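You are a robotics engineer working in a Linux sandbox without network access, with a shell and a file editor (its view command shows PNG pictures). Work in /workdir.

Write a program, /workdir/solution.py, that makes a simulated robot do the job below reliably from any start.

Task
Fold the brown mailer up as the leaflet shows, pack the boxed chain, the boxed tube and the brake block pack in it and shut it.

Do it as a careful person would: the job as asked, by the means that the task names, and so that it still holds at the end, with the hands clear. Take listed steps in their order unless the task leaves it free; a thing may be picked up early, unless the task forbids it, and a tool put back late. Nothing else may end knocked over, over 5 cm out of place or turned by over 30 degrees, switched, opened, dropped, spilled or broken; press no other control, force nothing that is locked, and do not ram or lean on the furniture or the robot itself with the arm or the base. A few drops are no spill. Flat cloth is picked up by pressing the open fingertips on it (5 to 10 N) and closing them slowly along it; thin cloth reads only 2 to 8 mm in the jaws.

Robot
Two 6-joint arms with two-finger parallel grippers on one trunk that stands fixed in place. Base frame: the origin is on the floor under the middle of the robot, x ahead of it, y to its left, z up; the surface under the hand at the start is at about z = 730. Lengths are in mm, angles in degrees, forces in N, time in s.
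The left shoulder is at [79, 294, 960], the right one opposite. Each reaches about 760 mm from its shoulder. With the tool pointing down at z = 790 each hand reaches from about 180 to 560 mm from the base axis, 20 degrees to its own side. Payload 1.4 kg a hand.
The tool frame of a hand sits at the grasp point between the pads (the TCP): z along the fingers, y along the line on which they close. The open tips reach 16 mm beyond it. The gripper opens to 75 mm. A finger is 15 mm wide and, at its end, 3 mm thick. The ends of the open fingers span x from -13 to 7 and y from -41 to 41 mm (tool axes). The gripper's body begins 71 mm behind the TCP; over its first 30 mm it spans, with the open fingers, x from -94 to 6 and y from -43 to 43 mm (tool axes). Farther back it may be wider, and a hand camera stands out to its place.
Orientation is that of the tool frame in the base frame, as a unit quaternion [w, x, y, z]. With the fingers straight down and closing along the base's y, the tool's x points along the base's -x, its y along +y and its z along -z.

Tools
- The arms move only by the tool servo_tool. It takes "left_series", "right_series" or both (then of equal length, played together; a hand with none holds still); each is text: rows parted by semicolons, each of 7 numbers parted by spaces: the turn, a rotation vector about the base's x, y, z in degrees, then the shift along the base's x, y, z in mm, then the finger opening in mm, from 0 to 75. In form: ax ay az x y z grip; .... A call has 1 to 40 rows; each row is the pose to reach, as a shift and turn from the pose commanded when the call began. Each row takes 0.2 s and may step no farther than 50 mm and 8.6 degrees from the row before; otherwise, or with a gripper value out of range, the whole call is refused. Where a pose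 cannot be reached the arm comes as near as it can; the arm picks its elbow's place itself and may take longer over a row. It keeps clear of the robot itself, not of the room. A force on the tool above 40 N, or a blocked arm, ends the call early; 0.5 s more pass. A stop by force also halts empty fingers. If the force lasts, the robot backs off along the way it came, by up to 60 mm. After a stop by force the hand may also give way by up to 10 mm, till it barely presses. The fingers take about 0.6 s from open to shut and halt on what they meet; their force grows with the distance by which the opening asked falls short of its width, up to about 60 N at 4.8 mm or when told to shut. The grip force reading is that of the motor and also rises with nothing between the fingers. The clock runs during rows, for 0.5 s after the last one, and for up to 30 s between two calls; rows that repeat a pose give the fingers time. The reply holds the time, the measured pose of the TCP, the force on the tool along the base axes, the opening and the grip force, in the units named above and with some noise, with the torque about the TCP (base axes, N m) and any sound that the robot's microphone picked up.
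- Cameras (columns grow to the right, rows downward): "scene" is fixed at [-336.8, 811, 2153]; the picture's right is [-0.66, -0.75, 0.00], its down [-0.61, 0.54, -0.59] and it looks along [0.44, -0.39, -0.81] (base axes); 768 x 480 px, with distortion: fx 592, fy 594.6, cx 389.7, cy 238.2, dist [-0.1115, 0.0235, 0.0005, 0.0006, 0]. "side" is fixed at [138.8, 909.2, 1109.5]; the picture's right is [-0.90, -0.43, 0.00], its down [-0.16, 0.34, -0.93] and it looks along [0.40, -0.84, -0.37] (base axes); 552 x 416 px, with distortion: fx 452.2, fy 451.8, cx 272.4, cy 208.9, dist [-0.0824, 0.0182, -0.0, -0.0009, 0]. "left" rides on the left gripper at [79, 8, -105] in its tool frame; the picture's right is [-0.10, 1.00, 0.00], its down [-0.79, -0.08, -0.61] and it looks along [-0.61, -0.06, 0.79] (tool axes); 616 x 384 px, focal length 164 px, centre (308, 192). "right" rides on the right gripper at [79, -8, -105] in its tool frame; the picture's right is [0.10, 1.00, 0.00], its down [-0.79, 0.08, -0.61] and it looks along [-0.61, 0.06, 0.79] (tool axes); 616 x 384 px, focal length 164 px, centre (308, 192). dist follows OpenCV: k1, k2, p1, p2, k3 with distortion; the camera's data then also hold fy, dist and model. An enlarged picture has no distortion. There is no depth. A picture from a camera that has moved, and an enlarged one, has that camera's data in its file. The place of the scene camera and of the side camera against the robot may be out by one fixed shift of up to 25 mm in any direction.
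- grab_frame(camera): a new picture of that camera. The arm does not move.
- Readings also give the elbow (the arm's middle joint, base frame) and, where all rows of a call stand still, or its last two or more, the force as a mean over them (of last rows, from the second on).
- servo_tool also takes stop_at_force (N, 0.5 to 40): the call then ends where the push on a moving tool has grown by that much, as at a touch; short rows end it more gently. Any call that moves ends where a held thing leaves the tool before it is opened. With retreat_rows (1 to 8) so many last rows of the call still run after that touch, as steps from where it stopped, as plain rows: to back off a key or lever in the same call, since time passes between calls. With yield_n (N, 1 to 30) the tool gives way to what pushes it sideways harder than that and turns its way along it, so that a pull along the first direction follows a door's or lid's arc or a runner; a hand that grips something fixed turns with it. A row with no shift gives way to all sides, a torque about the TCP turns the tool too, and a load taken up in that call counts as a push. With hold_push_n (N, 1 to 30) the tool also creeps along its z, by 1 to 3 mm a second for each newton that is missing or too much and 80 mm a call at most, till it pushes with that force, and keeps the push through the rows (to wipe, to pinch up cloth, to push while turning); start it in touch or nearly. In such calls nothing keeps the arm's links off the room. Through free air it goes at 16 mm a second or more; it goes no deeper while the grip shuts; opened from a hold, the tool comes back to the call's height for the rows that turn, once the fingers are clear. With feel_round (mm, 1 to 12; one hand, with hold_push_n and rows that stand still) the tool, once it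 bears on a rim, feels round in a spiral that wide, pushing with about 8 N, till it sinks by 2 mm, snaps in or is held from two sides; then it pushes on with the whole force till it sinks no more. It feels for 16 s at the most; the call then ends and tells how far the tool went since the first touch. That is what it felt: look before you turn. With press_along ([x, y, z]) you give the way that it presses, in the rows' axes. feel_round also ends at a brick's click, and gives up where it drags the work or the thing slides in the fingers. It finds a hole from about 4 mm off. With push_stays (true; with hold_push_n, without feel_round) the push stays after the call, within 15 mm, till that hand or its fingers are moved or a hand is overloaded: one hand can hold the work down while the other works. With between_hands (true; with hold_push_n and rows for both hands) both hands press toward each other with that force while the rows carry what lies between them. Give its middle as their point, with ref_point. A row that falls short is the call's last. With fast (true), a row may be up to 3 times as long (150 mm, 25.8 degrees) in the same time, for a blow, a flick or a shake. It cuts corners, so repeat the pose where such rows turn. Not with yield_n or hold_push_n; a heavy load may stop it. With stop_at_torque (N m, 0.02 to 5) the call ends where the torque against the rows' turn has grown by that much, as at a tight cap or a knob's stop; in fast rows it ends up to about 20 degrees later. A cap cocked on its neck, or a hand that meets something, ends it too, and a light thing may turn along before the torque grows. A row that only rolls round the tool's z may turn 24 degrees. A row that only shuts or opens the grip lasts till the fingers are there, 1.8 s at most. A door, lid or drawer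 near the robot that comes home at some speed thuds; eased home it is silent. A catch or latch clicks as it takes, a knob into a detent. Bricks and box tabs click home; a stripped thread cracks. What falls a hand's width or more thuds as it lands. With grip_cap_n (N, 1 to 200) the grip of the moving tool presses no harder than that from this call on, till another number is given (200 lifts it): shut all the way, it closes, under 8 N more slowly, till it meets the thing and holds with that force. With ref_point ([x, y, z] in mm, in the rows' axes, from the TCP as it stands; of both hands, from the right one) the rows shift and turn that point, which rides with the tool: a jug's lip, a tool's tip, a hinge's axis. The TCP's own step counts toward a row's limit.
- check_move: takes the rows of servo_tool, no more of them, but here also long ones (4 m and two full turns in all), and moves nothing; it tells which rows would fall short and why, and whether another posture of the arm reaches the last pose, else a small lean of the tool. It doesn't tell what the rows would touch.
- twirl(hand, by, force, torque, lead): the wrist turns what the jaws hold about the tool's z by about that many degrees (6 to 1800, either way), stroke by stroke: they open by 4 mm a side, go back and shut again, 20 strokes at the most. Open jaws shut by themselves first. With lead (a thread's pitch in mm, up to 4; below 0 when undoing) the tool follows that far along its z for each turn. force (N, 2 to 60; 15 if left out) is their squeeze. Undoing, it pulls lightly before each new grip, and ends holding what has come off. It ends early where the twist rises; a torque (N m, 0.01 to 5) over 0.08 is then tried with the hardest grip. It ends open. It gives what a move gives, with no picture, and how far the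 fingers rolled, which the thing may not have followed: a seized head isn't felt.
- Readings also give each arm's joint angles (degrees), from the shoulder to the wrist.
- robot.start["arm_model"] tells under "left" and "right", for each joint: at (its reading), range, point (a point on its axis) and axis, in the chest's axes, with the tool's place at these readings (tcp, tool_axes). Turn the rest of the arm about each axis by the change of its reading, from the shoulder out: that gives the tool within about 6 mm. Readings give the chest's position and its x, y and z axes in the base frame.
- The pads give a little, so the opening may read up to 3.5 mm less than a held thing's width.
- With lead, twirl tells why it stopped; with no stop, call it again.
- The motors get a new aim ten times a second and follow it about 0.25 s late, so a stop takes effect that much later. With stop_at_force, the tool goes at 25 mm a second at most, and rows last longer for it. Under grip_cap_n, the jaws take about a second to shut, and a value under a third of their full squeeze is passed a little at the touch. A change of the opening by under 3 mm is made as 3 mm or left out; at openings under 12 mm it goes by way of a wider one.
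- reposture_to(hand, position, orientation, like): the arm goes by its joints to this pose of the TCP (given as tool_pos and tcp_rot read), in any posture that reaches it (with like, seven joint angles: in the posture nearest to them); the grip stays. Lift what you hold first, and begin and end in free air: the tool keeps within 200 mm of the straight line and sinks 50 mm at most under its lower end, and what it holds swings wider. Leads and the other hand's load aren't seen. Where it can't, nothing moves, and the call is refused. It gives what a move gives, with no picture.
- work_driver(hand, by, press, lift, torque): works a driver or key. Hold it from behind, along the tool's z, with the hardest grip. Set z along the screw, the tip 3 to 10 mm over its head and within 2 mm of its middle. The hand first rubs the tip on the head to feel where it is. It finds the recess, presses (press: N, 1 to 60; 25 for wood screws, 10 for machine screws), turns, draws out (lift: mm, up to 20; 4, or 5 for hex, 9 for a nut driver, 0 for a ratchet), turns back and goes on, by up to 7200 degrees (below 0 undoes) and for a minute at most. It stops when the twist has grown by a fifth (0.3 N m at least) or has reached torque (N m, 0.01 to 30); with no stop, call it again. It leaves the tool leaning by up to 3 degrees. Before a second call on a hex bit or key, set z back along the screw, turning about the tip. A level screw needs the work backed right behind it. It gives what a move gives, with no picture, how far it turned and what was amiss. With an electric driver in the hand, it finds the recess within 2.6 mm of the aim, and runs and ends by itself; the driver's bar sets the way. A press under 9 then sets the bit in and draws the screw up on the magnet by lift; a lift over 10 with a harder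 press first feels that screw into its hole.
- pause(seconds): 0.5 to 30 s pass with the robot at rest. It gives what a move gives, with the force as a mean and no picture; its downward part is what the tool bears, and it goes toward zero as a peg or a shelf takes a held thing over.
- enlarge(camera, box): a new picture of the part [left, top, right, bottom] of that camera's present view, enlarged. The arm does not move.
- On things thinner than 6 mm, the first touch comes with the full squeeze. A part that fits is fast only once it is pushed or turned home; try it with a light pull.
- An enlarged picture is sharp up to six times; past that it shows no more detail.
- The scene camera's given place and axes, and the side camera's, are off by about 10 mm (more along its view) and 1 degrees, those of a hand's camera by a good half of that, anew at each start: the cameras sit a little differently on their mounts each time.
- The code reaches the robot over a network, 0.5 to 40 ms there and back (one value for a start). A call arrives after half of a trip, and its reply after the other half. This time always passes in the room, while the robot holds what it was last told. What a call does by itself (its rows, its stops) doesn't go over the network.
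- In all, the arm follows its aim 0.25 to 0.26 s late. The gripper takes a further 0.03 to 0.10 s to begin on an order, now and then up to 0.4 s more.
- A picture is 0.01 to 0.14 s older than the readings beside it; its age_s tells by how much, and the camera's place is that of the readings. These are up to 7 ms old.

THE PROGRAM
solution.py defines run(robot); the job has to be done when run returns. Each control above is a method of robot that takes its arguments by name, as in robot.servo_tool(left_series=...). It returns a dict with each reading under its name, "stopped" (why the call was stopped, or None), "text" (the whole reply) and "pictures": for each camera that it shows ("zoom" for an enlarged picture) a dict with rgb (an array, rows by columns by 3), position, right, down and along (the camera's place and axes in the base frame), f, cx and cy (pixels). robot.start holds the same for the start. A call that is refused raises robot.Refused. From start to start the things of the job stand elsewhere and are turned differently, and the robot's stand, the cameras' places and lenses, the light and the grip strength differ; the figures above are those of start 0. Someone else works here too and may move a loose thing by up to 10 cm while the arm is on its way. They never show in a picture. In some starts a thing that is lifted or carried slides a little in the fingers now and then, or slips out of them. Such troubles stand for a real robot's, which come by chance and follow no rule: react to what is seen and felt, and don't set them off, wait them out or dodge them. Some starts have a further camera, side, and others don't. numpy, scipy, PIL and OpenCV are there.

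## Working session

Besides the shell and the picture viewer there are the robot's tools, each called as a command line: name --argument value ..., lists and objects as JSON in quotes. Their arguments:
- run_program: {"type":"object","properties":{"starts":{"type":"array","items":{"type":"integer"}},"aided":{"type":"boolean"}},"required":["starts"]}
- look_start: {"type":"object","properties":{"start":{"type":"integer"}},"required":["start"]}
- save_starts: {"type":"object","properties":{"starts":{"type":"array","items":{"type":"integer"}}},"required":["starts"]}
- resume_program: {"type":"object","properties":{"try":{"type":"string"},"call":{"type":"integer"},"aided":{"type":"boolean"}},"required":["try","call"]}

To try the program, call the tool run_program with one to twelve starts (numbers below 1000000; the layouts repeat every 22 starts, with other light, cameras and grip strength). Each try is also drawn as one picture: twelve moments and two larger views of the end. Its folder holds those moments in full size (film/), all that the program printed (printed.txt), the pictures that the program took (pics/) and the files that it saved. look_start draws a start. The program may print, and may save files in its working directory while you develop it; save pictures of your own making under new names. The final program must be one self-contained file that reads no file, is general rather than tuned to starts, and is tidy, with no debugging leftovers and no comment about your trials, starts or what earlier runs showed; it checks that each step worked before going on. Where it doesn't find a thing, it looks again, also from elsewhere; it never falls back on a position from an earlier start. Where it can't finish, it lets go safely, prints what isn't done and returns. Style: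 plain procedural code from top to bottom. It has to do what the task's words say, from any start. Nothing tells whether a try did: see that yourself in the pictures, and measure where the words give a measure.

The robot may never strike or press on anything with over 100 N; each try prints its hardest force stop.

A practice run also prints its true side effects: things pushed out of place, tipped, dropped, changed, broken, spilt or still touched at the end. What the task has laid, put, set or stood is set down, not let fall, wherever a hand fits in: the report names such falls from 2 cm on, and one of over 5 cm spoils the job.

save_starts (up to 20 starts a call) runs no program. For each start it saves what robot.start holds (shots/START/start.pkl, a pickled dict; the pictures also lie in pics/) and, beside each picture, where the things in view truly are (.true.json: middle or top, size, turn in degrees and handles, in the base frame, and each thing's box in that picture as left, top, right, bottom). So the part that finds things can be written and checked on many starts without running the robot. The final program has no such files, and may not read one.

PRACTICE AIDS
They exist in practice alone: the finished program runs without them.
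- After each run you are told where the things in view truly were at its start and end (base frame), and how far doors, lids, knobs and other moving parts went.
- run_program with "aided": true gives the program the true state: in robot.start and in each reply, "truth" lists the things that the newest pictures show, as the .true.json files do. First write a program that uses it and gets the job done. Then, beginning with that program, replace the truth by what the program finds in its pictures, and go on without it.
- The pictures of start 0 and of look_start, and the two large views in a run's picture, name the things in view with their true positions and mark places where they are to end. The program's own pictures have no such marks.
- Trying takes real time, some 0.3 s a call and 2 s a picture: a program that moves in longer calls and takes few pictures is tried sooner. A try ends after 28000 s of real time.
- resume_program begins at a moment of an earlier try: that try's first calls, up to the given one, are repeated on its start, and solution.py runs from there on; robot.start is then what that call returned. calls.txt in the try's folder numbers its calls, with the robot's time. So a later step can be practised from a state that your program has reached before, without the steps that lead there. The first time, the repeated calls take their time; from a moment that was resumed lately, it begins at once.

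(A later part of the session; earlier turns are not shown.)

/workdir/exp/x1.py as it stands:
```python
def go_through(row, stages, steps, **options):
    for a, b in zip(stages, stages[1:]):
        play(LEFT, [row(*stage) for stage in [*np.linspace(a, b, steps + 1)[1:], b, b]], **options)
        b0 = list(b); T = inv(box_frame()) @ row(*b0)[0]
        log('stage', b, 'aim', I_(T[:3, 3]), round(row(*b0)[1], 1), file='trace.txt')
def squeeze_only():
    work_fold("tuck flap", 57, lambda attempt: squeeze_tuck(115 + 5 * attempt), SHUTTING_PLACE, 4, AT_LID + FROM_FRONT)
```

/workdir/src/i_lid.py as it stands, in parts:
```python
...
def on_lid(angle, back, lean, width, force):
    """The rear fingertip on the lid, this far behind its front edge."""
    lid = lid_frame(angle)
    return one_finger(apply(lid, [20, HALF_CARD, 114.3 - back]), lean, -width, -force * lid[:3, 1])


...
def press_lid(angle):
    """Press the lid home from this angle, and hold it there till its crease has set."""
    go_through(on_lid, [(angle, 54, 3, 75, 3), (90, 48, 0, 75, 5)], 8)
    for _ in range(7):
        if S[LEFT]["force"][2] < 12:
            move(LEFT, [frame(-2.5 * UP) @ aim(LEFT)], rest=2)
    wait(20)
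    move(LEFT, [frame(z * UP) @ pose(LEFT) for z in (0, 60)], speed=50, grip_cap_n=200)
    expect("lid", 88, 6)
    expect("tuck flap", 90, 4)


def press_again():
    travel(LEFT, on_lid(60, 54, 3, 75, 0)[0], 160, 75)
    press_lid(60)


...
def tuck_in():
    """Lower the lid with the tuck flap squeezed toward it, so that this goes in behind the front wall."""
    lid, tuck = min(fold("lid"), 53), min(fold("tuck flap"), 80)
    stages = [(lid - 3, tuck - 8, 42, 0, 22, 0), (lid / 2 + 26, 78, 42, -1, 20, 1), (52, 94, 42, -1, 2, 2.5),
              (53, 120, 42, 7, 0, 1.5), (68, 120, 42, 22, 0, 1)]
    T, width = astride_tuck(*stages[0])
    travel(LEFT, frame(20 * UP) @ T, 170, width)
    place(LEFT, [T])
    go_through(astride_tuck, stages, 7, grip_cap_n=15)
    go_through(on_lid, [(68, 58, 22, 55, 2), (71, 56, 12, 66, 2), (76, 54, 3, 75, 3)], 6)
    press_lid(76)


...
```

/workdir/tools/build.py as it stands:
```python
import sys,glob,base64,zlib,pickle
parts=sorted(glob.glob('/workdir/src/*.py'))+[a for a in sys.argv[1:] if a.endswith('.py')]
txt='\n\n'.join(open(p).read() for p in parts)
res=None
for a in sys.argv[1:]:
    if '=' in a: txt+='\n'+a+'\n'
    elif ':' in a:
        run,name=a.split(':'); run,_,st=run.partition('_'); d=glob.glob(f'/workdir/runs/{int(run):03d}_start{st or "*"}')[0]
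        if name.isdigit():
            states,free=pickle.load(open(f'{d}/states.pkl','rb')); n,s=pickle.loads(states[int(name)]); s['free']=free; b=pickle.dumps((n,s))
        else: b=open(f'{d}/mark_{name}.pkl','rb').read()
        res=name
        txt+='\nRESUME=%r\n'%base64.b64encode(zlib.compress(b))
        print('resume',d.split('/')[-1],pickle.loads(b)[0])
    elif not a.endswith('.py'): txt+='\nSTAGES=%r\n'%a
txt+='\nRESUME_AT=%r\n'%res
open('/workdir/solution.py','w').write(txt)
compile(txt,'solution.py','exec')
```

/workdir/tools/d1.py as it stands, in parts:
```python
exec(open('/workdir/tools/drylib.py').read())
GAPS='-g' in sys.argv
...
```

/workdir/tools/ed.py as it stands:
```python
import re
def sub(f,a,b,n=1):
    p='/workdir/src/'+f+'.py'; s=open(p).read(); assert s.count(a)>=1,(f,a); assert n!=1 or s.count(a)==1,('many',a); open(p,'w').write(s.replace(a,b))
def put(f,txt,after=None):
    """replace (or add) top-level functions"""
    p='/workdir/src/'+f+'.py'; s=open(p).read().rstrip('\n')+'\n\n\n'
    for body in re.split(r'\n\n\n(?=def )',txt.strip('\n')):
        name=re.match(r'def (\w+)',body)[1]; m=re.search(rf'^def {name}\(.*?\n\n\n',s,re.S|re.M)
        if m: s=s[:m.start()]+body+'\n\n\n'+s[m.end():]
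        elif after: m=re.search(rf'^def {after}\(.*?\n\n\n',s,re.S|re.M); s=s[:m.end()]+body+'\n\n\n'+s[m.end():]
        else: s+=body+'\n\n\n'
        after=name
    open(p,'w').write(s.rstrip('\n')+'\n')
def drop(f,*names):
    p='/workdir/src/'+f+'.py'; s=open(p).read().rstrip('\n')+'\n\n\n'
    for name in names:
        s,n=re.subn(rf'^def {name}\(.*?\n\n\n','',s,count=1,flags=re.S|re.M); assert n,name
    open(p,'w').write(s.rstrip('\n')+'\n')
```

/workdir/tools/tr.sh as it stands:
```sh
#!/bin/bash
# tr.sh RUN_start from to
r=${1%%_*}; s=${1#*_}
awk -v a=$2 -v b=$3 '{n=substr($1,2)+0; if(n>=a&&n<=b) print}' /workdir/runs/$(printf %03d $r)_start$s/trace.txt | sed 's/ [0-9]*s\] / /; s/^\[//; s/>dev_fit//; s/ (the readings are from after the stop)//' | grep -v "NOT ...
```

resume_program --try "091_start56" --call 547 --aided true

```text
start 56: the program ran to its end; ended at 1287 s after 41 calls; force stops 0; side effects: none; picture: runs/093_start56/film.png
truly, at the start (base frame, mm): brown mailer middle [353.0, 157.0, 731.0], turned -103.0 degrees; boxed chain middle [497.0, -308.0, 749.0], turned -67.0 degrees; brown mailer inside top [357.0, 156.0, 733.0], turned -103.0 degrees; boxed tube middle [574.0, -278.0, 755.0], turned -70.0 degrees; brake block pack middle [427.0, -336.0, 748.0], turned -68.0 degrees; brown mailer right outer wall middle [325.0, 32.0, 731.0], turned to -0.0 degrees (shut 90.0, open 0.0); brown mailer right wall top middle [317.0, -1.0, 731.0], turned to 0.0 degrees (shut 90.0, open 0.0); brown mailer right front ear middle [240.0, 59.0, 731.0], turned to -0.0 degrees (shut 90.0, open 0.0); brown mailer right back ear middle [412.0, 20.0, 731.0], turned to 0.0 degrees (shut 90.0, open 0.0); brown mailer front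 wall middle [266.0, 177.0, 731.0], turned to 0.0 degrees (shut 90.0, open 0.0); brown mailer right inner wall middle [310.0, -34.0, 731.0], turned to 0.0 degrees (shut 90.0, open 0.0); brown mailer back wall middle [441.0, 137.0, 731.0], turned to -0.0 degrees (shut 90.0, open 0.0); brown mailer right lid wing middle [503.0, 11.0, 731.0], turned to 0.0 degrees (shut 90.0, open 0.0); brown mailer lid middle [526.0, 118.0, 731.0], turned to -0.0 degrees (shut 90.0, open 0.0); brown mailer left outer wall middle [382.0, 283.0, 731.0], turned to -0.0 degrees (shut 90.0, open 0.0); brown mailer left front ear middle [295.0, 295.0, 731.0], turned to -0.0 degrees (shut 90.0, open 0.0)
truly, at the end (base frame, mm): brown mailer middle [426.0, 161.0, 731.0], turned -112.0 degrees; boxed chain middle [424.0, 164.0, 743.0], turned -22.0 degrees; brown mailer inside top [429.0, 159.0, 733.0], turned -112.0 degrees; boxed tube middle [404.0, 109.0, 749.0], turned -22.0 degrees; brake block pack middle [450.0, 215.0, 742.0], turned -21.0 degrees; brown mailer left wall top middle [462.0, 249.0, 793.0], turned to 83.9 degrees (shut 90.0, open 0.0); bicycle spares board middle [499.0, -308.0, 734.0], turned -68.0 degrees; brown mailer left outer wall middle [463.0, 252.0, 762.0], turned to 89.6 degrees (shut 90.0, open 0.0); brown mailer left lid wing middle [459.0, 241.0, 768.0], turned to 89.9 degrees (shut 90.0, open 0.0); brown mailer left inner wall middle [460.0, 245.0, 763.0], turned to 95.3 degrees (shut 90.0, open 0.0); brown mailer front wall middle [371.0, 183.0, 762.0], turned to 89.4 degrees (shut 90.0, open 0.0); brown mailer tuck flap middle [374.0, 182.0, 761.0], turned to 88.1 degrees (shut 90.0, open 0.0); brown mailer lid middle [426.0, 161.0, 790.0], turned to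 91.4 degrees (shut 90.0, open 0.0); brown mailer back wall middle [480.0, 139.0, 762.0], turned to 90.9 degrees (shut 90.0, open 0.0); brown mailer right wall top middle [390.0, 73.0, 793.0], turned to 80.2 degrees (shut 90.0, open 0.0); brown mailer right lid wing middle [393.0, 80.0, 768.0], turned to 89.0 degrees (shut 90.0, open 0.0)
truly, parts that move: brown mailer right outer wall turns from 90 (shut) to 0 (open) degrees: -0 at the start, -0 to 89.6 on the way, 89.6 at the end; brown mailer right wall top turns from 90 (shut) to 0 (open) degrees: 0 at the start, 0 to 80.2 on the way, 80.2 at the end; brown mailer right front ear turns from 90 (shut) to 0 (open) degrees: -0 at the start, -0 to -0 on the way, -0 at the end; brown mailer right back ear turns from 90 (shut) to 0 (open) degrees: 0 at the start, 0 to 0 on the way, 0 at the end; brown mailer front wall turns from 90 (shut) to 0 (open) degrees: 0 at the start, 0 to 89.5 on the way, 89.4 at the end; brown mailer right inner wall turns from 90 (shut) to 0 (open) degrees: 0 at the start, 0 to 99.1 on the way, 99 at the end; brown mailer back wall turns from 90 (shut) to 0 (open) degrees: -0 at the start, -0 to 91.3 on the way, 90.9 at the end; brown mailer right lid wing turns from 90 (shut) to 0 (open) degrees: 0 at the start, 0 to 89 on the way, 89 at the end
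```

```bash
cd /workdir; tools/tr.sh 93_56 553 600 | cut -c1-150 | sed 's/np.float64//g'
```

```text
553 squeeze_tuck>go_through l @20,45,164 z0,7 F0,-9,3 w43.9 g1 BW=89 LID=-1 TF=114
553 stage (0, 115, 43, 6, 2, 4) aim 17,49,160 44.8
554 squeeze_tuck>wait l @20,45,164 z0,7 F1,-8,2 w43.7 g0 TF=115
555 squeeze_tuck>go_through l @20,45,181 z0,6 F0,-10,-1 w51.4 g0 LID=-0 TF=91
555 stage (0, 90, 42, 6, 8, 2) aim 18,46,180 51.7
556 squeeze_tuck>go_through l @19,56,213 z0,8 F1,-11,-4 w51.4 g0 LID=0 TF=68
556 stage (0, 45, 42, 8, 20, 0) aim 20,55,211 50.4
557 look>travel l @0,-35,235 z0,15 F-2,8,2 w0.0 g41 LOW=90
558 fit look l ok 71/91:0.28 err6,-14,-2 FW=89 BW=90 TF=69 LFE=90 LBE=90 LOW=90 LWT=81 LIW=97 LLW=91 RFE=90 RBE=90 ROW=90 RWT=82 RIW=98 RLW=87
558 fit look l ok 89/113:0.30 err6,-14,-2 TF=67
558 MARK squeeze_only real 36 M427,161,-112 BW=89 FW=89 LIW=95 LLW=90 LOW=90 LWT=84 LID=0 RIW=99 RLW=87 RWT=80 TF=68
559 bend_lid>travel l @21,31,188 z0,2 F1,0,2 w74.9 g0
560 bend_lid>go_through l @21,31,165 z0,2 F0,1,2 w74.9 g0
560 stage (-4, 12, 2, 75, 0) aim 20,30,163 75
561 bend_lid>go_through l @20,-6,150 z0,13 F0,8,0 w74.9 g0 BW=91 LID=14
561 stage (20, 14, 12, 75, 1.5) aim 20,-20,147 75
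562 bend_lid>go_through l @20,-44,119 z0,20 F1,-1,0 w74.9 g0 M426,161,-112 LID=42 RLW=88
562 stage (45, 16, 20, 75, 2) aim 20,-56,115 75
563 bend_lid>go_through l @20,-66,89 z0,19 F0,2,3 w74.9 g0 LID=64
563 stage (66, 18, 20, 75, 2) aim 20,-73,86 75
564 bend_lid>wait l @20,-66,89 z0,19 F0,2,3 w74.9 g1 FW=90
565 bend_lid>go_through l @19,-28,134 z0,21 F0,-6,-1 w74.9 g0 LID=37
565 stage (33, 16, 20, 75, 0) aim 20,-28,133 75
566 shut_lid>bend_lid l @20,-25,212 z0,21 F0,0,-4 w74.9 g0 LID=35 TF=66
567 look>travel l @0,-44,185 z0,5 F0,1,2 w0.0 g40
568 fit look l ok 42/57:0.21 err5,-13,-3 LID=36
568 fit look l ok 62/83:0.25 err5,-14,-3 LID=38 TF=60 !TF60/66
569 tuck_in>travel l @20,-17,183 z0,1 F1,0,2 w64.1 g0
570 tuck_in>place l @20,-18,162 z0,0 F0,0,2 w64.1 g0
571 tuck_in>place l @20,-18,161 z0,0 F-1,-1,2 w64.1 g0
572 tuck_in>go_through l @21,-21,121 z0,-1 F1,-7,1 w73.2 g1 LID=42 TF=82
572 stage ((45.5), 78, 42, -1, 20, 1) aim 19,-16,120 75
573 tuck_in>go_through l @20,-16,100 z0,-1 F0,1,3 w73.2 g1 LID=47 TF=100
573 stage (52, 94, 42, -1, 2, 2.5) aim 18,-7,98 73.2
574 tuck_in>go_through l @20,-10,92 z0,7 F0,5,0 w55.0 g2 LID=52 TF=124
574 stage (53, 120, 42, 7, 0, 1.5) aim 19,-6,93 54.6
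575 tuck_in>go_through l @19,-17,73 z0,22 F0,4,1 w55.0 g3 LID=66 TF=123
575 stage (68, 120, 42, 22, 0, 1) aim 19,-17,73 54.6
576 tuck_in>go_through l @20,-22,79 z1,13 F0,-1,3 w65.3 g3 LID=62 TF=109
576 stage (71, 56, 12, 66, 2) aim 19,-36,73 66
577 tuck_in>go_through l @21,-28,79 z1,5 F-1,4,5 w72.5 g1 FW=89 LID=65 TF=104
577 stage (76, 54, 3, 75, 3) aim 18,-46,74 75
578 press_lid>go_through l @20,-35,65 z0,2 F1,-2,4 w72.5 g1 LID=84 RLW=89 TF=95
578 stage (90, 48, 0, 75, 5) aim 17,-51,60 75
579 tuck_in>press_lid l @20,-36,62 z0,2 F1,-1,5 w72.5 g1 LID=87 TF=92
580 tuck_in>press_lid l @20,-36,59 z0,2 F-1,3,4 w72.5 g1 LID=91 TF=89
581 tuck_in>press_lid l @20,-35,58 z0,2 F-1,0,9 w72.5 g0 TF=88
582 tuck_in>press_lid l @20,-37,58 z0,2 F1,-3,15 w74.9 g0
583 press_lid>wait l @20,-36,58 z0,2 F-1,-3,13 w74.9 g0
584 tuck_in>press_lid l @20,-35,116 z1,2 F0,0,-4 w74.9 g0
585 look>travel l @0,-45,183 z0,5 F-1,-3,-2 w0.0 g38
586 fit look l ok 59/73:0.30 err5,-14,-3 LID=88 TF=90
586 fit look l ok 83/101:0.33 err5,-14,-3 LID=94
586 MARK shut_lid real 142 M426,161,-112 BW=91 FW=89 LIW=95 LLW=90 LOW=90 LWT=84 LID=91 RIW=99 RLW=89 RWT=80 TF=88
587 park>travel l @-190,-241,199 z0,0 F-5,4,1 w0.0 g37
588 after>wait l @-190,-242,199 z0,0 F-3,2,0 w0.0 g37
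588 END M426,161,-112 BW=91 FW=89 LIW=95 LLW=90 LOW=90 LWT=84 LID=91 RLW=89 RWT=80 TF=88
588 MARK after real 146 M426,161,-112 BW=91 FW=89 LIW=95 LLW=90 LOW=90 LWT=84 LID=91 RLW=89 RWT=80 TF=88
588 real time 146
```

```bash
cd /workdir; cat > /tmp/e.py <<'EOF'
import sys; sys.path.insert(0,'/workdir/tools')
from ed import *
sub('i_lid','(68, 120, 42, 22, 0, 1)]','(74, 120, 42, 28, 0, 1)]')
sub('i_lid','''[(68, 58, 22, 55, 2), (71, 56, 12, 66, 2), (76, 54, 3, 75, 3)], 6)
    press_lid(76)''','''[(74, 58, 28, 55, 2), (78, 56, 12, 58, 3), (82, 52, 3, 75, 3)], 6)
    press_lid(82)''')
sub('i_lid','[(angle, 54, 3, 75, 3)','[(angle, 52, 3, 75, 3)')
sub('i_lid','on_lid(60, 54, 3','on_lid(60, 52, 3')
EOF
python3 /tmp/e.py; python3 tools/build.py exp/x1.py squeeze_only,shut_lid,after 91_56:547
```

```text
resume 091_start56 547
```

resume_program --try "091_start56" --call 547 --aided true

```text
start 56: the program ran to its end; ended at 1287 s after 41 calls; force stops 0; side effects: none; picture: runs/094_start56/film.png
truly, at the start (base frame, mm): brown mailer middle [353.0, 157.0, 731.0], turned -103.0 degrees; boxed chain middle [497.0, -308.0, 749.0], turned -67.0 degrees; brown mailer inside top [357.0, 156.0, 733.0], turned -103.0 degrees; boxed tube middle [574.0, -278.0, 755.0], turned -70.0 degrees; brake block pack middle [427.0, -336.0, 748.0], turned -68.0 degrees; brown mailer right outer wall middle [325.0, 32.0, 731.0], turned to -0.0 degrees (shut 90.0, open 0.0); brown mailer right wall top middle [317.0, -1.0, 731.0], turned to 0.0 degrees (shut 90.0, open 0.0); brown mailer right front ear middle [240.0, 59.0, 731.0], turned to -0.0 degrees (shut 90.0, open 0.0); brown mailer right back ear middle [412.0, 20.0, 731.0], turned to 0.0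 degrees (shut 90.0, open 0.0); brown mailer front wall middle [266.0, 177.0, 731.0], turned to 0.0 degrees (shut 90.0, open 0.0); brown mailer right inner wall middle [310.0, -34.0, 731.0], turned to 0.0 degrees (shut 90.0, open 0.0); brown mailer back wall middle [441.0, 137.0, 731.0], turned to -0.0 degrees (shut 90.0, open 0.0); brown mailer right lid wing middle [503.0, 11.0, 731.0], turned to 0.0 degrees (shut 90.0, open 0.0); brown mailer lid middle [526.0, 118.0, 731.0], turned to -0.0 degrees (shut 90.0, open 0.0); brown mailer left outer wall middle [382.0, 283.0, 731.0], turned to -0.0 degrees (shut 90.0, open 0.0); brown mailer left front ear middle [295.0, 295.0, 731.0], turned to -0.0 degrees (shut 90.0, open 0.0)
truly, at the end (base frame, mm): brown mailer middle [426.0, 161.0, 731.0], turned -112.0 degrees; boxed chain middle [424.0, 164.0, 743.0], turned -22.0 degrees; brown mailer inside top [430.0, 159.0, 733.0], turned -112.0 degrees; boxed tube middle [404.0, 110.0, 749.0], turned -22.0 degrees; brake block pack middle [450.0, 215.0, 742.0], turned -21.0 degrees; brown mailer left wall top middle [462.0, 249.0, 793.0], turned to 83.9 degrees (shut 90.0, open 0.0); bicycle spares board middle [499.0, -308.0, 734.0], turned -68.0 degrees; brown mailer left outer wall middle [463.0, 252.0, 762.0], turned to 89.6 degrees (shut 90.0, open 0.0); brown mailer left lid wing middle [459.0, 241.0, 768.0], turned to 89.9 degrees (shut 90.0, open 0.0); brown mailer left inner wall middle [461.0, 246.0, 763.0], turned to 95.3 degrees (shut 90.0, open 0.0); brown mailer front wall middle [371.0, 183.0, 762.0], turned to 89.4 degrees (shut 90.0, open 0.0); brown mailer tuck flap middle [374.0, 182.0, 761.0], turned to 88.2 degrees (shut 90.0, open 0.0); brown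 mailer lid middle [427.0, 161.0, 790.0], turned to 91.3 degrees (shut 90.0, open 0.0); brown mailer back wall middle [480.0, 139.0, 762.0], turned to 91.0 degrees (shut 90.0, open 0.0); brown mailer right wall top middle [390.0, 73.0, 793.0], turned to 80.2 degrees (shut 90.0, open 0.0); brown mailer right lid wing middle [394.0, 80.0, 768.0], turned to 89.0 degrees (shut 90.0, open 0.0)
truly, parts that move: brown mailer right outer wall turns from 90 (shut) to 0 (open) degrees: -0 at the start, -0 to 89.6 on the way, 89.6 at the end; brown mailer right wall top turns from 90 (shut) to 0 (open) degrees: 0 at the start, 0 to 80.2 on the way, 80.2 at the end; brown mailer right front ear turns from 90 (shut) to 0 (open) degrees: -0 at the start, -0 to -0 on the way, -0 at the end; brown mailer right back ear turns from 90 (shut) to 0 (open) degrees: 0 at the start, 0 to 0 on the way, 0 at the end; brown mailer front wall turns from 90 (shut) to 0 (open) degrees: 0 at the start, 0 to 89.5 on the way, 89.4 at the end; brown mailer right inner wall turns from 90 (shut) to 0 (open) degrees: 0 at the start, 0 to 99.1 on the way, 99 at the end; brown mailer back wall turns from 90 (shut) to 0 (open) degrees: -0 at the start, -0 to 91.3 on the way, 91 at the end; brown mailer right lid wing turns from 90 (shut) to 0 (open) degrees: 0 at the start, 0 to 89 on the way, 89 at the end
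```

```bash
cd /workdir; tools/tr.sh 94_56 571 586 | grep -v stage | cut -c1-150 | sed 's/np.float64//g'
```

```text
571 tuck_in>place l @20,-17,161 z0,0 F1,-8,-2 w64.1 g0
572 tuck_in>go_through l @20,-21,121 z0,-1 F1,-8,1 w73.2 g1 LID=42 TF=82
573 tuck_in>go_through l @20,-16,100 z0,-1 F0,2,3 w73.2 g1 LID=48 TF=100
574 tuck_in>go_through l @20,-11,92 z0,7 F0,0,0 w55.0 g2 LID=52 TF=124
575 tuck_in>go_through l @20,-17,66 z0,28 F0,3,1 w55.0 g3 LID=73 RLW=89 TF=123
576 tuck_in>go_through l @21,-22,73 z1,13 F0,-4,5 w56.4 g4 LID=69 TF=119
577 tuck_in>go_through l @20,-29,74 z1,5 F0,0,3 w72.5 g1 FW=89 LID=71 TF=102
578 press_lid>go_through l @19,-33,65 z0,3 F1,-3,4 w72.5 g1 LID=83 TF=96
579 tuck_in>press_lid l @19,-34,63 z0,2 F0,2,4 w72.5 g1 LID=86 TF=93
580 tuck_in>press_lid l @19,-34,60 z0,2 F-1,2,6 w72.5 g1 LID=90 TF=90
581 tuck_in>press_lid l @19,-35,58 z0,2 F0,1,10 w74.9 g0 LID=91 TF=88
582 tuck_in>press_lid l @19,-35,58 z0,2 F0,1,14 w74.9 g0
583 press_lid>wait l @19,-35,58 z0,2 F0,0,13 w74.9 g0
584 tuck_in>press_lid l @20,-33,115 z1,2 F0,1,-3 w74.9 g0
585 look>travel l @0,-44,184 z0,5 F-1,0,-4 w0.0 g41
586 fit look l ok 57/71:0.29 err5,-13,-3 LID=88 TF=90
586 fit look l ok 82/99:0.33 err5,-14,-3 LID=94
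586 MARK shut_lid real 155 M426,161,-112 BW=91 FW=89 LIW=95 LLW=90 LOW=90 LWT=84 LID=91 RIW=99 RLW=89 RWT=80 TF=88
```

```bash
cd /workdir; cp -r src old/src_095; python3 tools/build.py survey,crease_front,crease_sides,to_work_place,stand_walls,join_walls,pack,crease_lid,shut_lid,after
```

```text
(no output)
```

run_program --starts '[23,43,44,46,48,53,54,55,57,58,59,60]' --aided true

```text
start 23: the program ran to its end; ended at 1233 s after 568 calls; force stops 0; side effects: none; picture: runs/095_start23/film.png
truly, at the start (base frame, mm): brown mailer middle [434.0, 298.0, 731.0], turned -98.0 degrees; boxed chain middle [654.0, -149.0, 749.0], turned 57.0 degrees; brown mailer inside top [438.0, 298.0, 733.0], turned -98.0 degrees; boxed tube middle [586.0, -103.0, 755.0], turned 54.0 degrees; brake block pack middle [718.0, -191.0, 748.0], turned 56.0 degrees; brown mailer right front ear middle [330.0, 191.0, 731.0], turned to -0.0 degrees (shut 90.0, open 0.0); brown mailer right outer wall middle [417.0, 171.0, 731.0], turned to -0.0 degrees (shut 90.0, open 0.0); brown mailer front wall middle [346.0, 311.0, 731.0], turned to -0.0 degrees (shut 90.0, open 0.0); brown mailer right wall top middle [412.0, 137.0, 731.0], turned to 0.0 degrees (shut 90.0, open 0.0); brown mailer right inner wall middle [407.0, 104.0, 731.0], turned to 0.0 degrees (shut 90.0, open 0.0); brown mailer right back ear middle [505.0, 166.0, 731.0], turned to 0.0 degrees (shut 90.0, open 0.0); brown mailer back wall middle [523.0, 286.0, 731.0], turned to -0.0 degrees (shut 90.0, open 0.0); brown mailer left front ear middle [364.0, 430.0, 731.0], turned to -0.0 degrees (shut 90.0, open 0.0); brown mailer left outer wall middle [452.0, 426.0, 731.0], turned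 to -0.0 degrees (shut 90.0, open 0.0); brown mailer right lid wing middle [596.0, 165.0, 731.0], turned to 0.0 degrees (shut 90.0, open 0.0); brown mailer lid middle [610.0, 274.0, 731.0], turned to -0.0 degrees (shut 90.0, open 0.0)
truly, at the end (base frame, mm): brown mailer middle [429.0, 150.0, 731.0], turned -114.0 degrees; boxed chain middle [426.0, 153.0, 743.0], turned -22.0 degrees; brown mailer inside top [432.0, 148.0, 733.0], turned -114.0 degrees; boxed tube middle [403.0, 102.0, 749.0], turned -24.0 degrees; brake block pack middle [453.0, 204.0, 742.0], turned -24.0 degrees; brown mailer left front ear middle [437.0, 250.0, 761.0], turned to 89.5 degrees (shut 90.0, open 0.0); brown mailer left wall top middle [467.0, 237.0, 793.0], turned to 81.4 degrees (shut 90.0, open 0.0); brown mailer left outer wall middle [468.0, 240.0, 762.0], turned to 89.6 degrees (shut 90.0, open 0.0); brown mailer left lid wing middle [464.0, 230.0, 768.0], turned to 89.7 degrees (shut 90.0, open 0.0); brown mailer left inner wall middle [465.0, 234.0, 764.0], turned to 97.8 degrees (shut 90.0, open 0.0); brown mailer front wall middle [374.0, 174.0, 762.0], turned to 89.4 degrees (shut 90.0, open 0.0); brown mailer tuck flap middle [377.0, 173.0, 761.0], turned to 88.3 degrees (shut 90.0, open 0.0); brown mailer left back ear middle [497.0, 224.0, 760.0], turned to 89.5 degrees (shut 90.0, open 0.0); brown mailer lid middle [429.0, 150.0, 790.0], turned to 91.3 degrees (shut 90.0, open 0.0); brown mailer back wall middle [482.0, 126.0, 762.0], turned to 91.0 degrees (shut 90.0, open 0.0); brown mailer right front ear middle [360.0, 77.0, 761.0], turned to 89.5 degrees (shut 90.0, open 0.0)
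truly, parts that move: brown mailer right front ear turns from 90 (shut) to 0 (open) degrees: -0 at the start, -0.2 to 149.2 on the way, 89.5 at the end; brown mailer right outer wall turns from 90 (shut) to 0 (open) degrees: -0 at the start, -0 to 90.1 on the way, 89.6 at the end; brown mailer front wall turns from 90 (shut) to 0 (open) degrees: -0 at the start, -0 to 130 on the way, 89.4 at the end; brown mailer right wall top turns from 90 (shut) to 0 (open) degrees: 0 at the start, 0 to 99.3 on the way, 82.5 at the end; brown mailer right inner wall turns from 90 (shut) to 0 (open) degrees: 0 at the start, 0 to 99.3 on the way, 96.7 at the end; brown mailer right back ear turns from 90 (shut) to 0 (open) degrees: 0 at the start, 0 to 154.3 on the way, 89.5 at the end; brown mailer back wall turns from 90 (shut) to 0 (open) degrees: -0 at the start, -0.8 to 91.3 on the way, 91 at the end; brown mailer left front ear turns from 90 (shut) to 0 (open) degrees: -0 at the start, -0.4 to 149.2 on the way, 89.5 at the end

start 43: the program ran to its end; ended at 1303 s after 597 calls; force stops 3, the hardest at 43 N; side effects: none; picture: runs/095_start43/film.png
truly, at the start (base frame, mm): brown mailer middle [316.0, 225.0, 731.0], turned -109.0 degrees; boxed chain middle [472.0, -140.0, 749.0], turned 66.0 degrees; brown mailer inside top [319.0, 224.0, 733.0], turned -109.0 degrees; boxed tube middle [397.0, -105.0, 755.0], turned 63.0 degrees; brake block pack middle [541.0, -171.0, 748.0], turned 65.0 degrees; brown mailer right outer wall middle [274.0, 103.0, 731.0], turned to -0.0 degrees (shut 90.0, open 0.0); brown mailer right back ear middle [360.0, 82.0, 731.0], turned to 0.0 degrees (shut 90.0, open 0.0); brown mailer right wall top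 middle [263.0, 71.0, 731.0], turned to 0.0 degrees (shut 90.0, open 0.0); brown mailer right inner wall middle [252.0, 39.0, 731.0], turned to 0.0 degrees (shut 90.0, open 0.0); brown mailer back wall middle [400.0, 196.0, 731.0], turned to -0.0 degrees (shut 90.0, open 0.0); brown mailer right front ear middle [193.0, 139.0, 731.0], turned to -0.0 degrees (shut 90.0, open 0.0); brown mailer front wall middle [231.0, 254.0, 731.0], turned to 0.0 degrees (shut 90.0, open 0.0); brown mailer right lid wing middle [449.0, 64.0, 731.0], turned to 0.0 degrees (shut 90.0, open 0.0); brown mailer lid middle [484.0, 168.0, 731.0], turned to -0.0 degrees (shut 90.0, open 0.0); brown mailer left outer wall middle [357.0, 347.0, 731.0], turned to -0.0 degrees (shut 90.0, open 0.0); brown mailer left back ear middle [438.0, 311.0, 731.0], turned to 0.0 degrees (shut 90.0, open 0.0)
truly, at the end (base frame, mm): brown mailer middle [447.0, 137.0, 731.0], turned -122.0 degrees; boxed chain middle [448.0, 141.0, 743.0], turned -30.0 degrees; brown mailer inside top [450.0, 135.0, 733.0], turned -122.0 degrees; boxed tube middle [415.0, 92.0, 749.0], turned -32.0 degrees; brake block pack middle [477.0, 193.0, 742.0], turned -30.0 degrees; brown mailer left front ear middle [469.0, 236.0, 761.0], turned to 89.5 degrees (shut 90.0, open 0.0); brown mailer left wall top middle [497.0, 218.0, 793.0], turned to 83.6 degrees (shut 90.0, open 0.0); brown mailer front wall middle [396.0, 169.0, 762.0], turned to 89.2 degrees (shut 90.0, open 0.0); brown mailer tuck flap middle [399.0, 167.0, 761.0], turned to 88.5 degrees (shut 90.0, open 0.0); brown mailer left lid wing middle [493.0, 211.0, 768.0], turned to 90.5 degrees (shut 90.0, open 0.0); brown mailer left outer wall middle [499.0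, 221.0, 762.0], turned to 89.6 degrees (shut 90.0, open 0.0); brown mailer left inner wall middle [495.0, 215.0, 763.0], turned to 95.6 degrees (shut 90.0, open 0.0); brown mailer lid middle [447.0, 137.0, 790.0], turned to 91.1 degrees (shut 90.0, open 0.0); brown mailer left back ear middle [524.0, 201.0, 760.0], turned to 89.5 degrees (shut 90.0, open 0.0); brown mailer right front ear middle [369.0, 74.0, 761.0], turned to 89.5 degrees (shut 90.0, open 0.0); bicycle spares board middle [470.0, -139.0, 734.0], turned 65.0 degrees
truly, parts that move: brown mailer right outer wall turns from 90 (shut) to 0 (open) degrees: -0 at the start, -0 to 90.4 on the way, 89.6 at the end; brown mailer right back ear turns from 90 (shut) to 0 (open) degrees: 0 at the start, 0 to 154 on the way, 89.5 at the end; brown mailer right wall top turns from 90 (shut) to 0 (open) degrees: 0 at the start, -0.1 to 99.6 on the way, 80.6 at the end; brown mailer right inner wall turns from 90 (shut) to 0 (open) degrees: 0 at the start, 0 to 110.7 on the way, 98.6 at the end; brown mailer back wall turns from 90 (shut) to 0 (open) degrees: -0 at the start, -0.1 to 91.3 on the way, 91.2 at the end; brown mailer right front ear turns from 90 (shut) to 0 (open) degrees: -0 at the start, -0.3 to 146.8 on the way, 89.5 at the end; brown mailer front wall turns from 90 (shut) to 0 (open) degrees: 0 at the start, 0 to 126.4 on the way, 89.2 at the end; brown mailer right lid wing turns from 90 (shut) to 0 (open) degrees: 0 at the start, 0 to 153.9 on the way, 89 at the end

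start 44: the program ran to its end; ended at 1102 s after 496 calls; force stops 2, the hardest at 46 N; side effects: none; picture: runs/095_start44/film.png
truly, at the start (base frame, mm): brown mailer middle [407.0, 270.0, 731.0], turned -61.0 degrees; boxed chain middle [454.0, -181.0, 749.0], turned -156.0 degrees; brown mailer inside top [410.0, 272.0, 733.0], turned -61.0 degrees; boxed tube middle [486.0, -256.0, 755.0], turned -159.0 degrees; brake block pack middle [425.0, -111.0, 748.0], turned -157.0 degrees; brown mailer front wall middle [329.0, 226.0, 731.0], turned to 0.0 degrees (shut 90.0, open 0.0); brown mailer right front ear middle [389.0, 121.0, 731.0], turned to -0.0 degrees (shut 90.0, open 0.0); brown mailer right outer wall middle [470.0, 157.0, 731.0], turned to -0.0 degrees (shut 90.0, open 0.0); brown mailer right wall top middle [486.0, 127.0, 731.0], turned to 0.0 degrees (shut 90.0, open 0.0); brown mailer left front ear middle [271.0, 333.0, 731.0], turned to -0.0 degrees (shut 90.0, open 0.0); brown mailer right inner wall middle [502.0, 98.0, 731.0], turned to 0.0 degrees (shut 90.0, open 0.0); brown mailer left outer wall middle [344.0, 382.0, 731.0], turned to -0.0 degrees (shut 90.0, open 0.0); brown mailer right back ear middle [543.0, 207.0, 731.0], turned to 0.0 degrees (shut 90.0, open 0.0); brown mailer back wall middle [485.0, 313.0, 731.0], turned to -0.0 degrees (shut 90.0, open 0.0); brown mailer left wall top middle [328.0, 412.0, 731.0], turned to 0.0 degrees (shut 90.0, open 0.0); brown mailer left inner wall middle [311.0, 441.0, 731.0], turned to 0.0 degrees (shut 90.0, open 0.0)
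truly, at the end (base frame, mm): brown mailer middle [424.0, 148.0, 731.0], turned -121.0 degrees; boxed chain middle [428.0, 147.0, 743.0], turned 149.0 degrees; brown mailer inside top [427.0, 146.0, 733.0], turned -121.0 degrees; boxed tube middle [397.0, 100.0, 749.0], turned 151.0 degrees; brake block pack middle [458.0, 195.0, 742.0], turned 149.0 degrees; brown mailer left front ear middle [445.0, 246.0, 761.0], turned to 89.5 degrees (shut 90.0, open 0.0); brown mailer left wall top middle [473.0, 229.0, 793.0], turned to 81.7 degrees (shut 90.0, open 0.0); brown mailer front wall middle [373.0, 179.0, 762.0], turned to 89.2 degrees (shut 90.0, open 0.0); brown mailer tuck flap middle [376.0, 177.0, 761.0], turned to 88.5 degrees (shut 90.0, open 0.0); brown mailer left lid wing middle [469.0, 223.0, 768.0], turned to 89.0 degrees (shut 90.0, open 0.0); brown mailer left outer wall middle [475.0, 232.0, 762.0], turned to 89.6 degrees (shut 90.0, open 0.0); brown mailer left inner wall middle [471.0, 226.0, 763.0], turned to 97.5 degrees (shut 90.0, open 0.0); brown mailer lid middle [424.0, 148.0, 790.0], turned to 91.1 degrees (shut 90.0, open 0.0); brown mailer left back ear middle [501.0, 213.0, 760.0], turned to 89.5 degrees (shut 90.0, open 0.0); bicycle spares board middle [455.0, -183.0, 734.0], turned -157.0 degrees; brown mailer right front ear middle [346.0, 84.0, 761.0], turned to 89.5 degrees (shut 90.0, open 0.0)
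truly, parts that move: brown mailer front wall turns from 90 (shut) to 0 (open) degrees: 0 at the start, 0 to 132 on the way, 89.2 at the end; brown mailer right front ear turns from 90 (shut) to 0 (open) degrees: -0 at the start, -0 to 147.6 on the way, 89.5 at the end; brown mailer right outer wall turns from 90 (shut) to 0 (open) degrees: -0 at the start, -0 to 90.4 on the way, 89.6 at the end; brown mailer right wall top turns from 90 (shut) to 0 (open) degrees: 0 at the start, -0.1 to 99.6 on the way, 80.7 at the end; brown mailer left front ear turns from 90 (shut) to 0 (open) degrees: -0 at the start, -0.3 to 148.6 on the way, 89.5 at the end; brown mailer right inner wall turns from 90 (shut) to 0 (open) degrees: 0 at the start, -0.1 to 109.6 on the way, 98.6 at the end; brown mailer left outer wall turns from 90 (shut) to 0 (open) degrees: -0 at the start, -0 to 90.4 on the way, 89.6 at the end; brown mailer right back ear turns from 90 (shut) to 0 (open) degrees: 0 at the start, 0 to 153.5 on the way, 89.5 at the end

start 46: the program ran to its end; ended at 1042 s after 466 calls; force stops 0; side effects: none; picture: runs/095_start46/film.png
truly, at the start (base frame, mm): brown mailer middle [410.0, 222.0, 731.0], turned -29.0 degrees; boxed chain middle [522.0, -113.0, 749.0], turned -67.0 degrees; brown mailer inside top [412.0, 226.0, 733.0], turned -29.0 degrees; boxed tube middle [598.0, -81.0, 755.0], turned -70.0 degrees; brake block pack middle [452.0, -142.0, 748.0], turned -67.0 degrees; brown mailer front wall middle [367.0, 144.0, 731.0], turned to 0.0 degrees (shut 90.0, open 0.0); brown mailer left front ear middle [261.0, 202.0, 731.0], turned to -0.0 degrees (shut 90.0, open 0.0); brown mailer left outer wall middle [297.0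, 284.0, 731.0], turned to -0.0 degrees (shut 90.0, open 0.0); brown mailer left wall top middle [267.0, 300.0, 731.0], turned to 0.0 degrees (shut 90.0, open 0.0); brown mailer left inner wall middle [238.0, 316.0, 731.0], turned to 0.0 degrees (shut 90.0, open 0.0); brown mailer left back ear middle [346.0, 357.0, 731.0], turned to 0.0 degrees (shut 90.0, open 0.0); brown mailer back wall middle [453.0, 301.0, 731.0], turned to -0.0 degrees (shut 90.0, open 0.0); brown mailer right front ear middle [474.0, 87.0, 731.0], turned to -0.0 degrees (shut 90.0, open 0.0); brown mailer right outer wall middle [523.0, 160.0, 731.0], turned to -0.0 degrees (shut 90.0, open 0.0); brown mailer right back ear middle [559.0, 242.0, 731.0], turned to 0.0 degrees (shut 90.0, open 0.0); brown mailer right wall top middle [553.0, 144.0, 731.0], turned to 0.0 degrees (shut 90.0, open 0.0)
truly, at the end (base frame, mm): brown mailer middle [415.0, 158.0, 731.0], turned -115.0 degrees; boxed chain middle [417.0, 161.0, 743.0], turned 155.0 degrees; brown mailer inside top [418.0, 156.0, 733.0], turned -115.0 degrees; boxed tube middle [390.0, 110.0, 749.0], turned 155.0 degrees; brake block pack middle [441.0, 215.0, 742.0], turned 155.0 degrees; brown mailer left front ear middle [425.0, 258.0, 761.0], turned to 89.5 degrees (shut 90.0, open 0.0); brown mailer left wall top middle [455.0, 244.0, 793.0], turned to 82.0 degrees (shut 90.0, open 0.0); brown mailer left outer wall middle [457.0, 247.0, 762.0], turned to 89.6 degrees (shut 90.0, open 0.0); brown mailer left lid wing middle [452.0, 237.0, 768.0], turned to 89.0 degrees (shut 90.0, open 0.0); brown mailer left inner wall middle [454.0, 241.0, 763.0], turned to 97.2 degrees (shut 90.0, open 0.0); brown mailer front wall middle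 [361.0, 183.0, 762.0], turned to 89.3 degrees (shut 90.0, open 0.0); brown mailer tuck flap middle [364.0, 182.0, 761.0], turned to 88.4 degrees (shut 90.0, open 0.0); brown mailer left back ear middle [484.0, 230.0, 760.0], turned to 89.5 degrees (shut 90.0, open 0.0); brown mailer lid middle [415.0, 158.0, 790.0], turned to 91.2 degrees (shut 90.0, open 0.0); brown mailer back wall middle [467.0, 133.0, 762.0], turned to 91.1 degrees (shut 90.0, open 0.0); brown mailer right front ear middle [344.0, 86.0, 761.0], turned to 89.5 degrees (shut 90.0, open 0.0)
truly, parts that move: brown mailer front wall turns from 90 (shut) to 0 (open) degrees: 0 at the start, 0 to 132 on the way, 89.3 at the end; brown mailer left front ear turns from 90 (shut) to 0 (open) degrees: -0 at the start, -0 to 149.2 on the way, 89.5 at the end; brown mailer left outer wall turns from 90 (shut) to 0 (open) degrees: -0 at the start, -0 to 90.4 on the way, 89.6 at the end; brown mailer left wall top turns from 90 (shut) to 0 (open) degrees: 0 at the start, 0 to 99.6 on the way, 82 at the end; brown mailer left inner wall turns from 90 (shut) to 0 (open) degrees: 0 at the start, 0 to 110.5 on the way, 97.2 at the end; brown mailer left back ear turns from 90 (shut) to 0 (open) degrees: 0 at the start, 0 to 154.1 on the way, 89.5 at the end; brown mailer back wall turns from 90 (shut) to 0 (open) degrees: -0 at the start, -0.1 to 91.3 on the way, 91.1 at the end; brown mailer right front ear turns from 90 (shut) to 0 (open) degrees: -0 at the start, -0.1 to 148.6 on the way, 89.5 at the end

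start 48: the program ran to its end; ended at 1213 s after 547 calls; force stops 3, the hardest at 54 N; side effects: none; picture: runs/095_start48/film.png
truly, at the start (base frame, mm): brown mailer middle [406.0, 233.0, 731.0], turned -27.0 degrees; boxed chain middle [523.0, -154.0, 749.0], turned -42.0 degrees; brown mailer inside top [408.0, 237.0, 733.0], turned -27.0 degrees; boxed tube middle [579.0, -95.0, 755.0], turned -45.0 degrees; brake block pack middle [470.0, -210.0, 748.0], turned -43.0 degrees; brown mailer front wall middle [365.0, 154.0, 731.0], turned to 0.0 degrees (shut 90.0, open 0.0); brown mailer left front ear middle [258.0, 210.0, 731.0], turned to -0.0 degrees (shut 90.0, open 0.0); brown mailer left outer wall middle [291.0, 292.0, 731.0], turned to -0.0 degrees (shut 90.0, open 0.0); brown mailer left wall top middle [261.0, 308.0, 731.0], turned to -0.0 degrees (shut 90.0, open 0.0); brown mailer right front ear middle [473.0, 99.0, 731.0], turned to -0.0 degrees (shut 90.0, open 0.0); brown mailer left inner wall middle [232.0, 323.0, 731.0], turned to -0.0 degrees (shut 90.0, open 0.0); brown mailer back wall middle [447.0, 313.0, 731.0], turned to -0.0 degrees (shut 90.0, open 0.0); brown mailer left back ear middle [339.0, 367.0, 731.0], turned to 0.0 degrees (shut 90.0, open 0.0); brown mailer right outer wall middle [521.0, 174.0, 731.0], turned to -0.0 degrees (shut 90.0, open 0.0); brown mailer right wall top middle [551.0, 158.0, 731.0], turned to 0.0 degrees (shut 90.0, open 0.0); brown mailer right back ear middle [554.0, 256.0, 731.0], turned to 0.0 degrees (shut 90.0, open 0.0)
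truly, at the end (base frame, mm): brown mailer middle [430.0, 162.0, 731.0], turned -119.0 degrees; boxed chain middle [435.0, 161.0, 743.0], turned -29.0 degrees; brown mailer inside top [433.0, 160.0, 733.0], turned -119.0 degrees; boxed tube middle [404.0, 113.0, 749.0], turned -29.0 degrees; brake block pack middle [465.0, 209.0, 742.0], turned -30.0 degrees; brown mailer left front ear middle [448.0, 261.0, 761.0], turned to 89.5 degrees (shut 90.0, open 0.0); brown mailer left wall top middle [477.0, 245.0, 793.0], turned to 84.2 degrees (shut 90.0, open 0.0); brown mailer front wall middle [378.0, 191.0, 762.0], turned to 89.2 degrees (shut 90.0, open 0.0); brown mailer tuck flap middle [381.0, 190.0, 761.0], turned to 88.5 degrees (shut 90.0, open 0.0); brown mailer left lid wing middle [472.0, 237.0, 768.0], turned to 92.7 degrees (shut 90.0, open 0.0); brown mailer left outer wall middle [478.0, 248.0, 762.0], turned to 89.6 degrees (shut 90.0, open 0.0); brown mailer left inner wall middle [475.0, 242.0, 763.0], turned to 95.1 degrees (shut 90.0, open 0.0); brown mailer lid middle [430.0, 162.0, 790.0], turned to 91.1 degrees (shut 90.0, open 0.0); brown mailer left back ear middle [505.0, 229.0, 760.0], turned to 89.5 degrees (shut 90.0, open 0.0); brown mailer right front ear middle [354.0, 95.0, 761.0], turned to 89.5 degrees (shut 90.0, open 0.0); brown mailer right wall top middle [383.0, 79.0, 793.0], turned to 80.8 degrees (shut 90.0, open 0.0)
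truly, parts that move: brown mailer front wall turns from 90 (shut) to 0 (open) degrees: 0 at the start, 0 to 132.1 on the way, 89.2 at the end; brown mailer left front ear turns from 90 (shut) to 0 (open) degrees: -0 at the start, -0.1 to 151.2 on the way, 89.5 at the end; brown mailer left outer wall turns from 90 (shut) to 0 (open) degrees: -0 at the start, -0 to 90.4 on the way, 89.6 at the end; brown mailer left wall top turns from 90 (shut) to 0 (open) degrees: -0 at the start, -0 to 99.5 on the way, 84.2 at the end; brown mailer right front ear turns from 90 (shut) to 0 (open) degrees: -0 at the start, -0.9 to 149 on the way, 89.5 at the end; brown mailer left inner wall turns from 90 (shut) to 0 (open) degrees: -0 at the start, -0 to 107.9 on the way, 95.1 at the end; brown mailer back wall turns from 90 (shut) to 0 (open) degrees: -0 at the start, -0.1 to 91.3 on the way, 91.2 at the end; brown mailer left back ear turns from 90 (shut) to 0 (open) degrees: 0 at the start, 0 to 154 on the way, 89.5 at the end

start 53: the program ran to its end; ended at 1252 s after 561 calls; force stops 3, the hardest at 40 N; side effects: none; picture: runs/095_start53/film.png
truly, at the start (base frame, mm): brown mailer middle [405.0, 189.0, 731.0], turned -97.0 degrees; boxed chain middle [573.0, -139.0, 749.0], turned 71.0 degrees; brown mailer inside top [409.0, 189.0, 733.0], turned -97.0 degrees; boxed tube middle [495.0, -112.0, 755.0], turned 68.0 degrees; brake block pack middle [644.0, -165.0, 748.0], turned 70.0 degrees; brown mailer front wall middle [316.0, 200.0, 731.0], turned to 0.0 degrees (shut 90.0, open 0.0); brown mailer right front ear middle [303.0, 79.0, 731.0], turned to -0.0 degrees (shut 90.0, open 0.0); brown mailer right outer wall middle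 [390.0, 61.0, 731.0], turned to -0.0 degrees (shut 90.0, open 0.0); brown mailer right wall top middle [386.0, 27.0, 731.0], turned to 0.0 degrees (shut 90.0, open 0.0); brown mailer back wall middle [494.0, 178.0, 731.0], turned to -0.0 degrees (shut 90.0, open 0.0); brown mailer right back ear middle [478.0, 58.0, 731.0], turned to 0.0 degrees (shut 90.0, open 0.0); brown mailer left front ear middle [332.0, 320.0, 731.0], turned to -0.0 degrees (shut 90.0, open 0.0); brown mailer right inner wall middle [382.0, -6.0, 731.0], turned to 0.0 degrees (shut 90.0, open 0.0); brown mailer left outer wall middle [420.0, 317.0, 731.0], turned to -0.0 degrees (shut 90.0, open 0.0); brown mailer left back ear middle [507.0, 299.0, 731.0], turned to 0.0 degrees (shut 90.0, open 0.0); brown mailer left wall top middle [424.0, 351.0, 731.0], turned to 0.0 degrees (shut 90.0, open 0.0)
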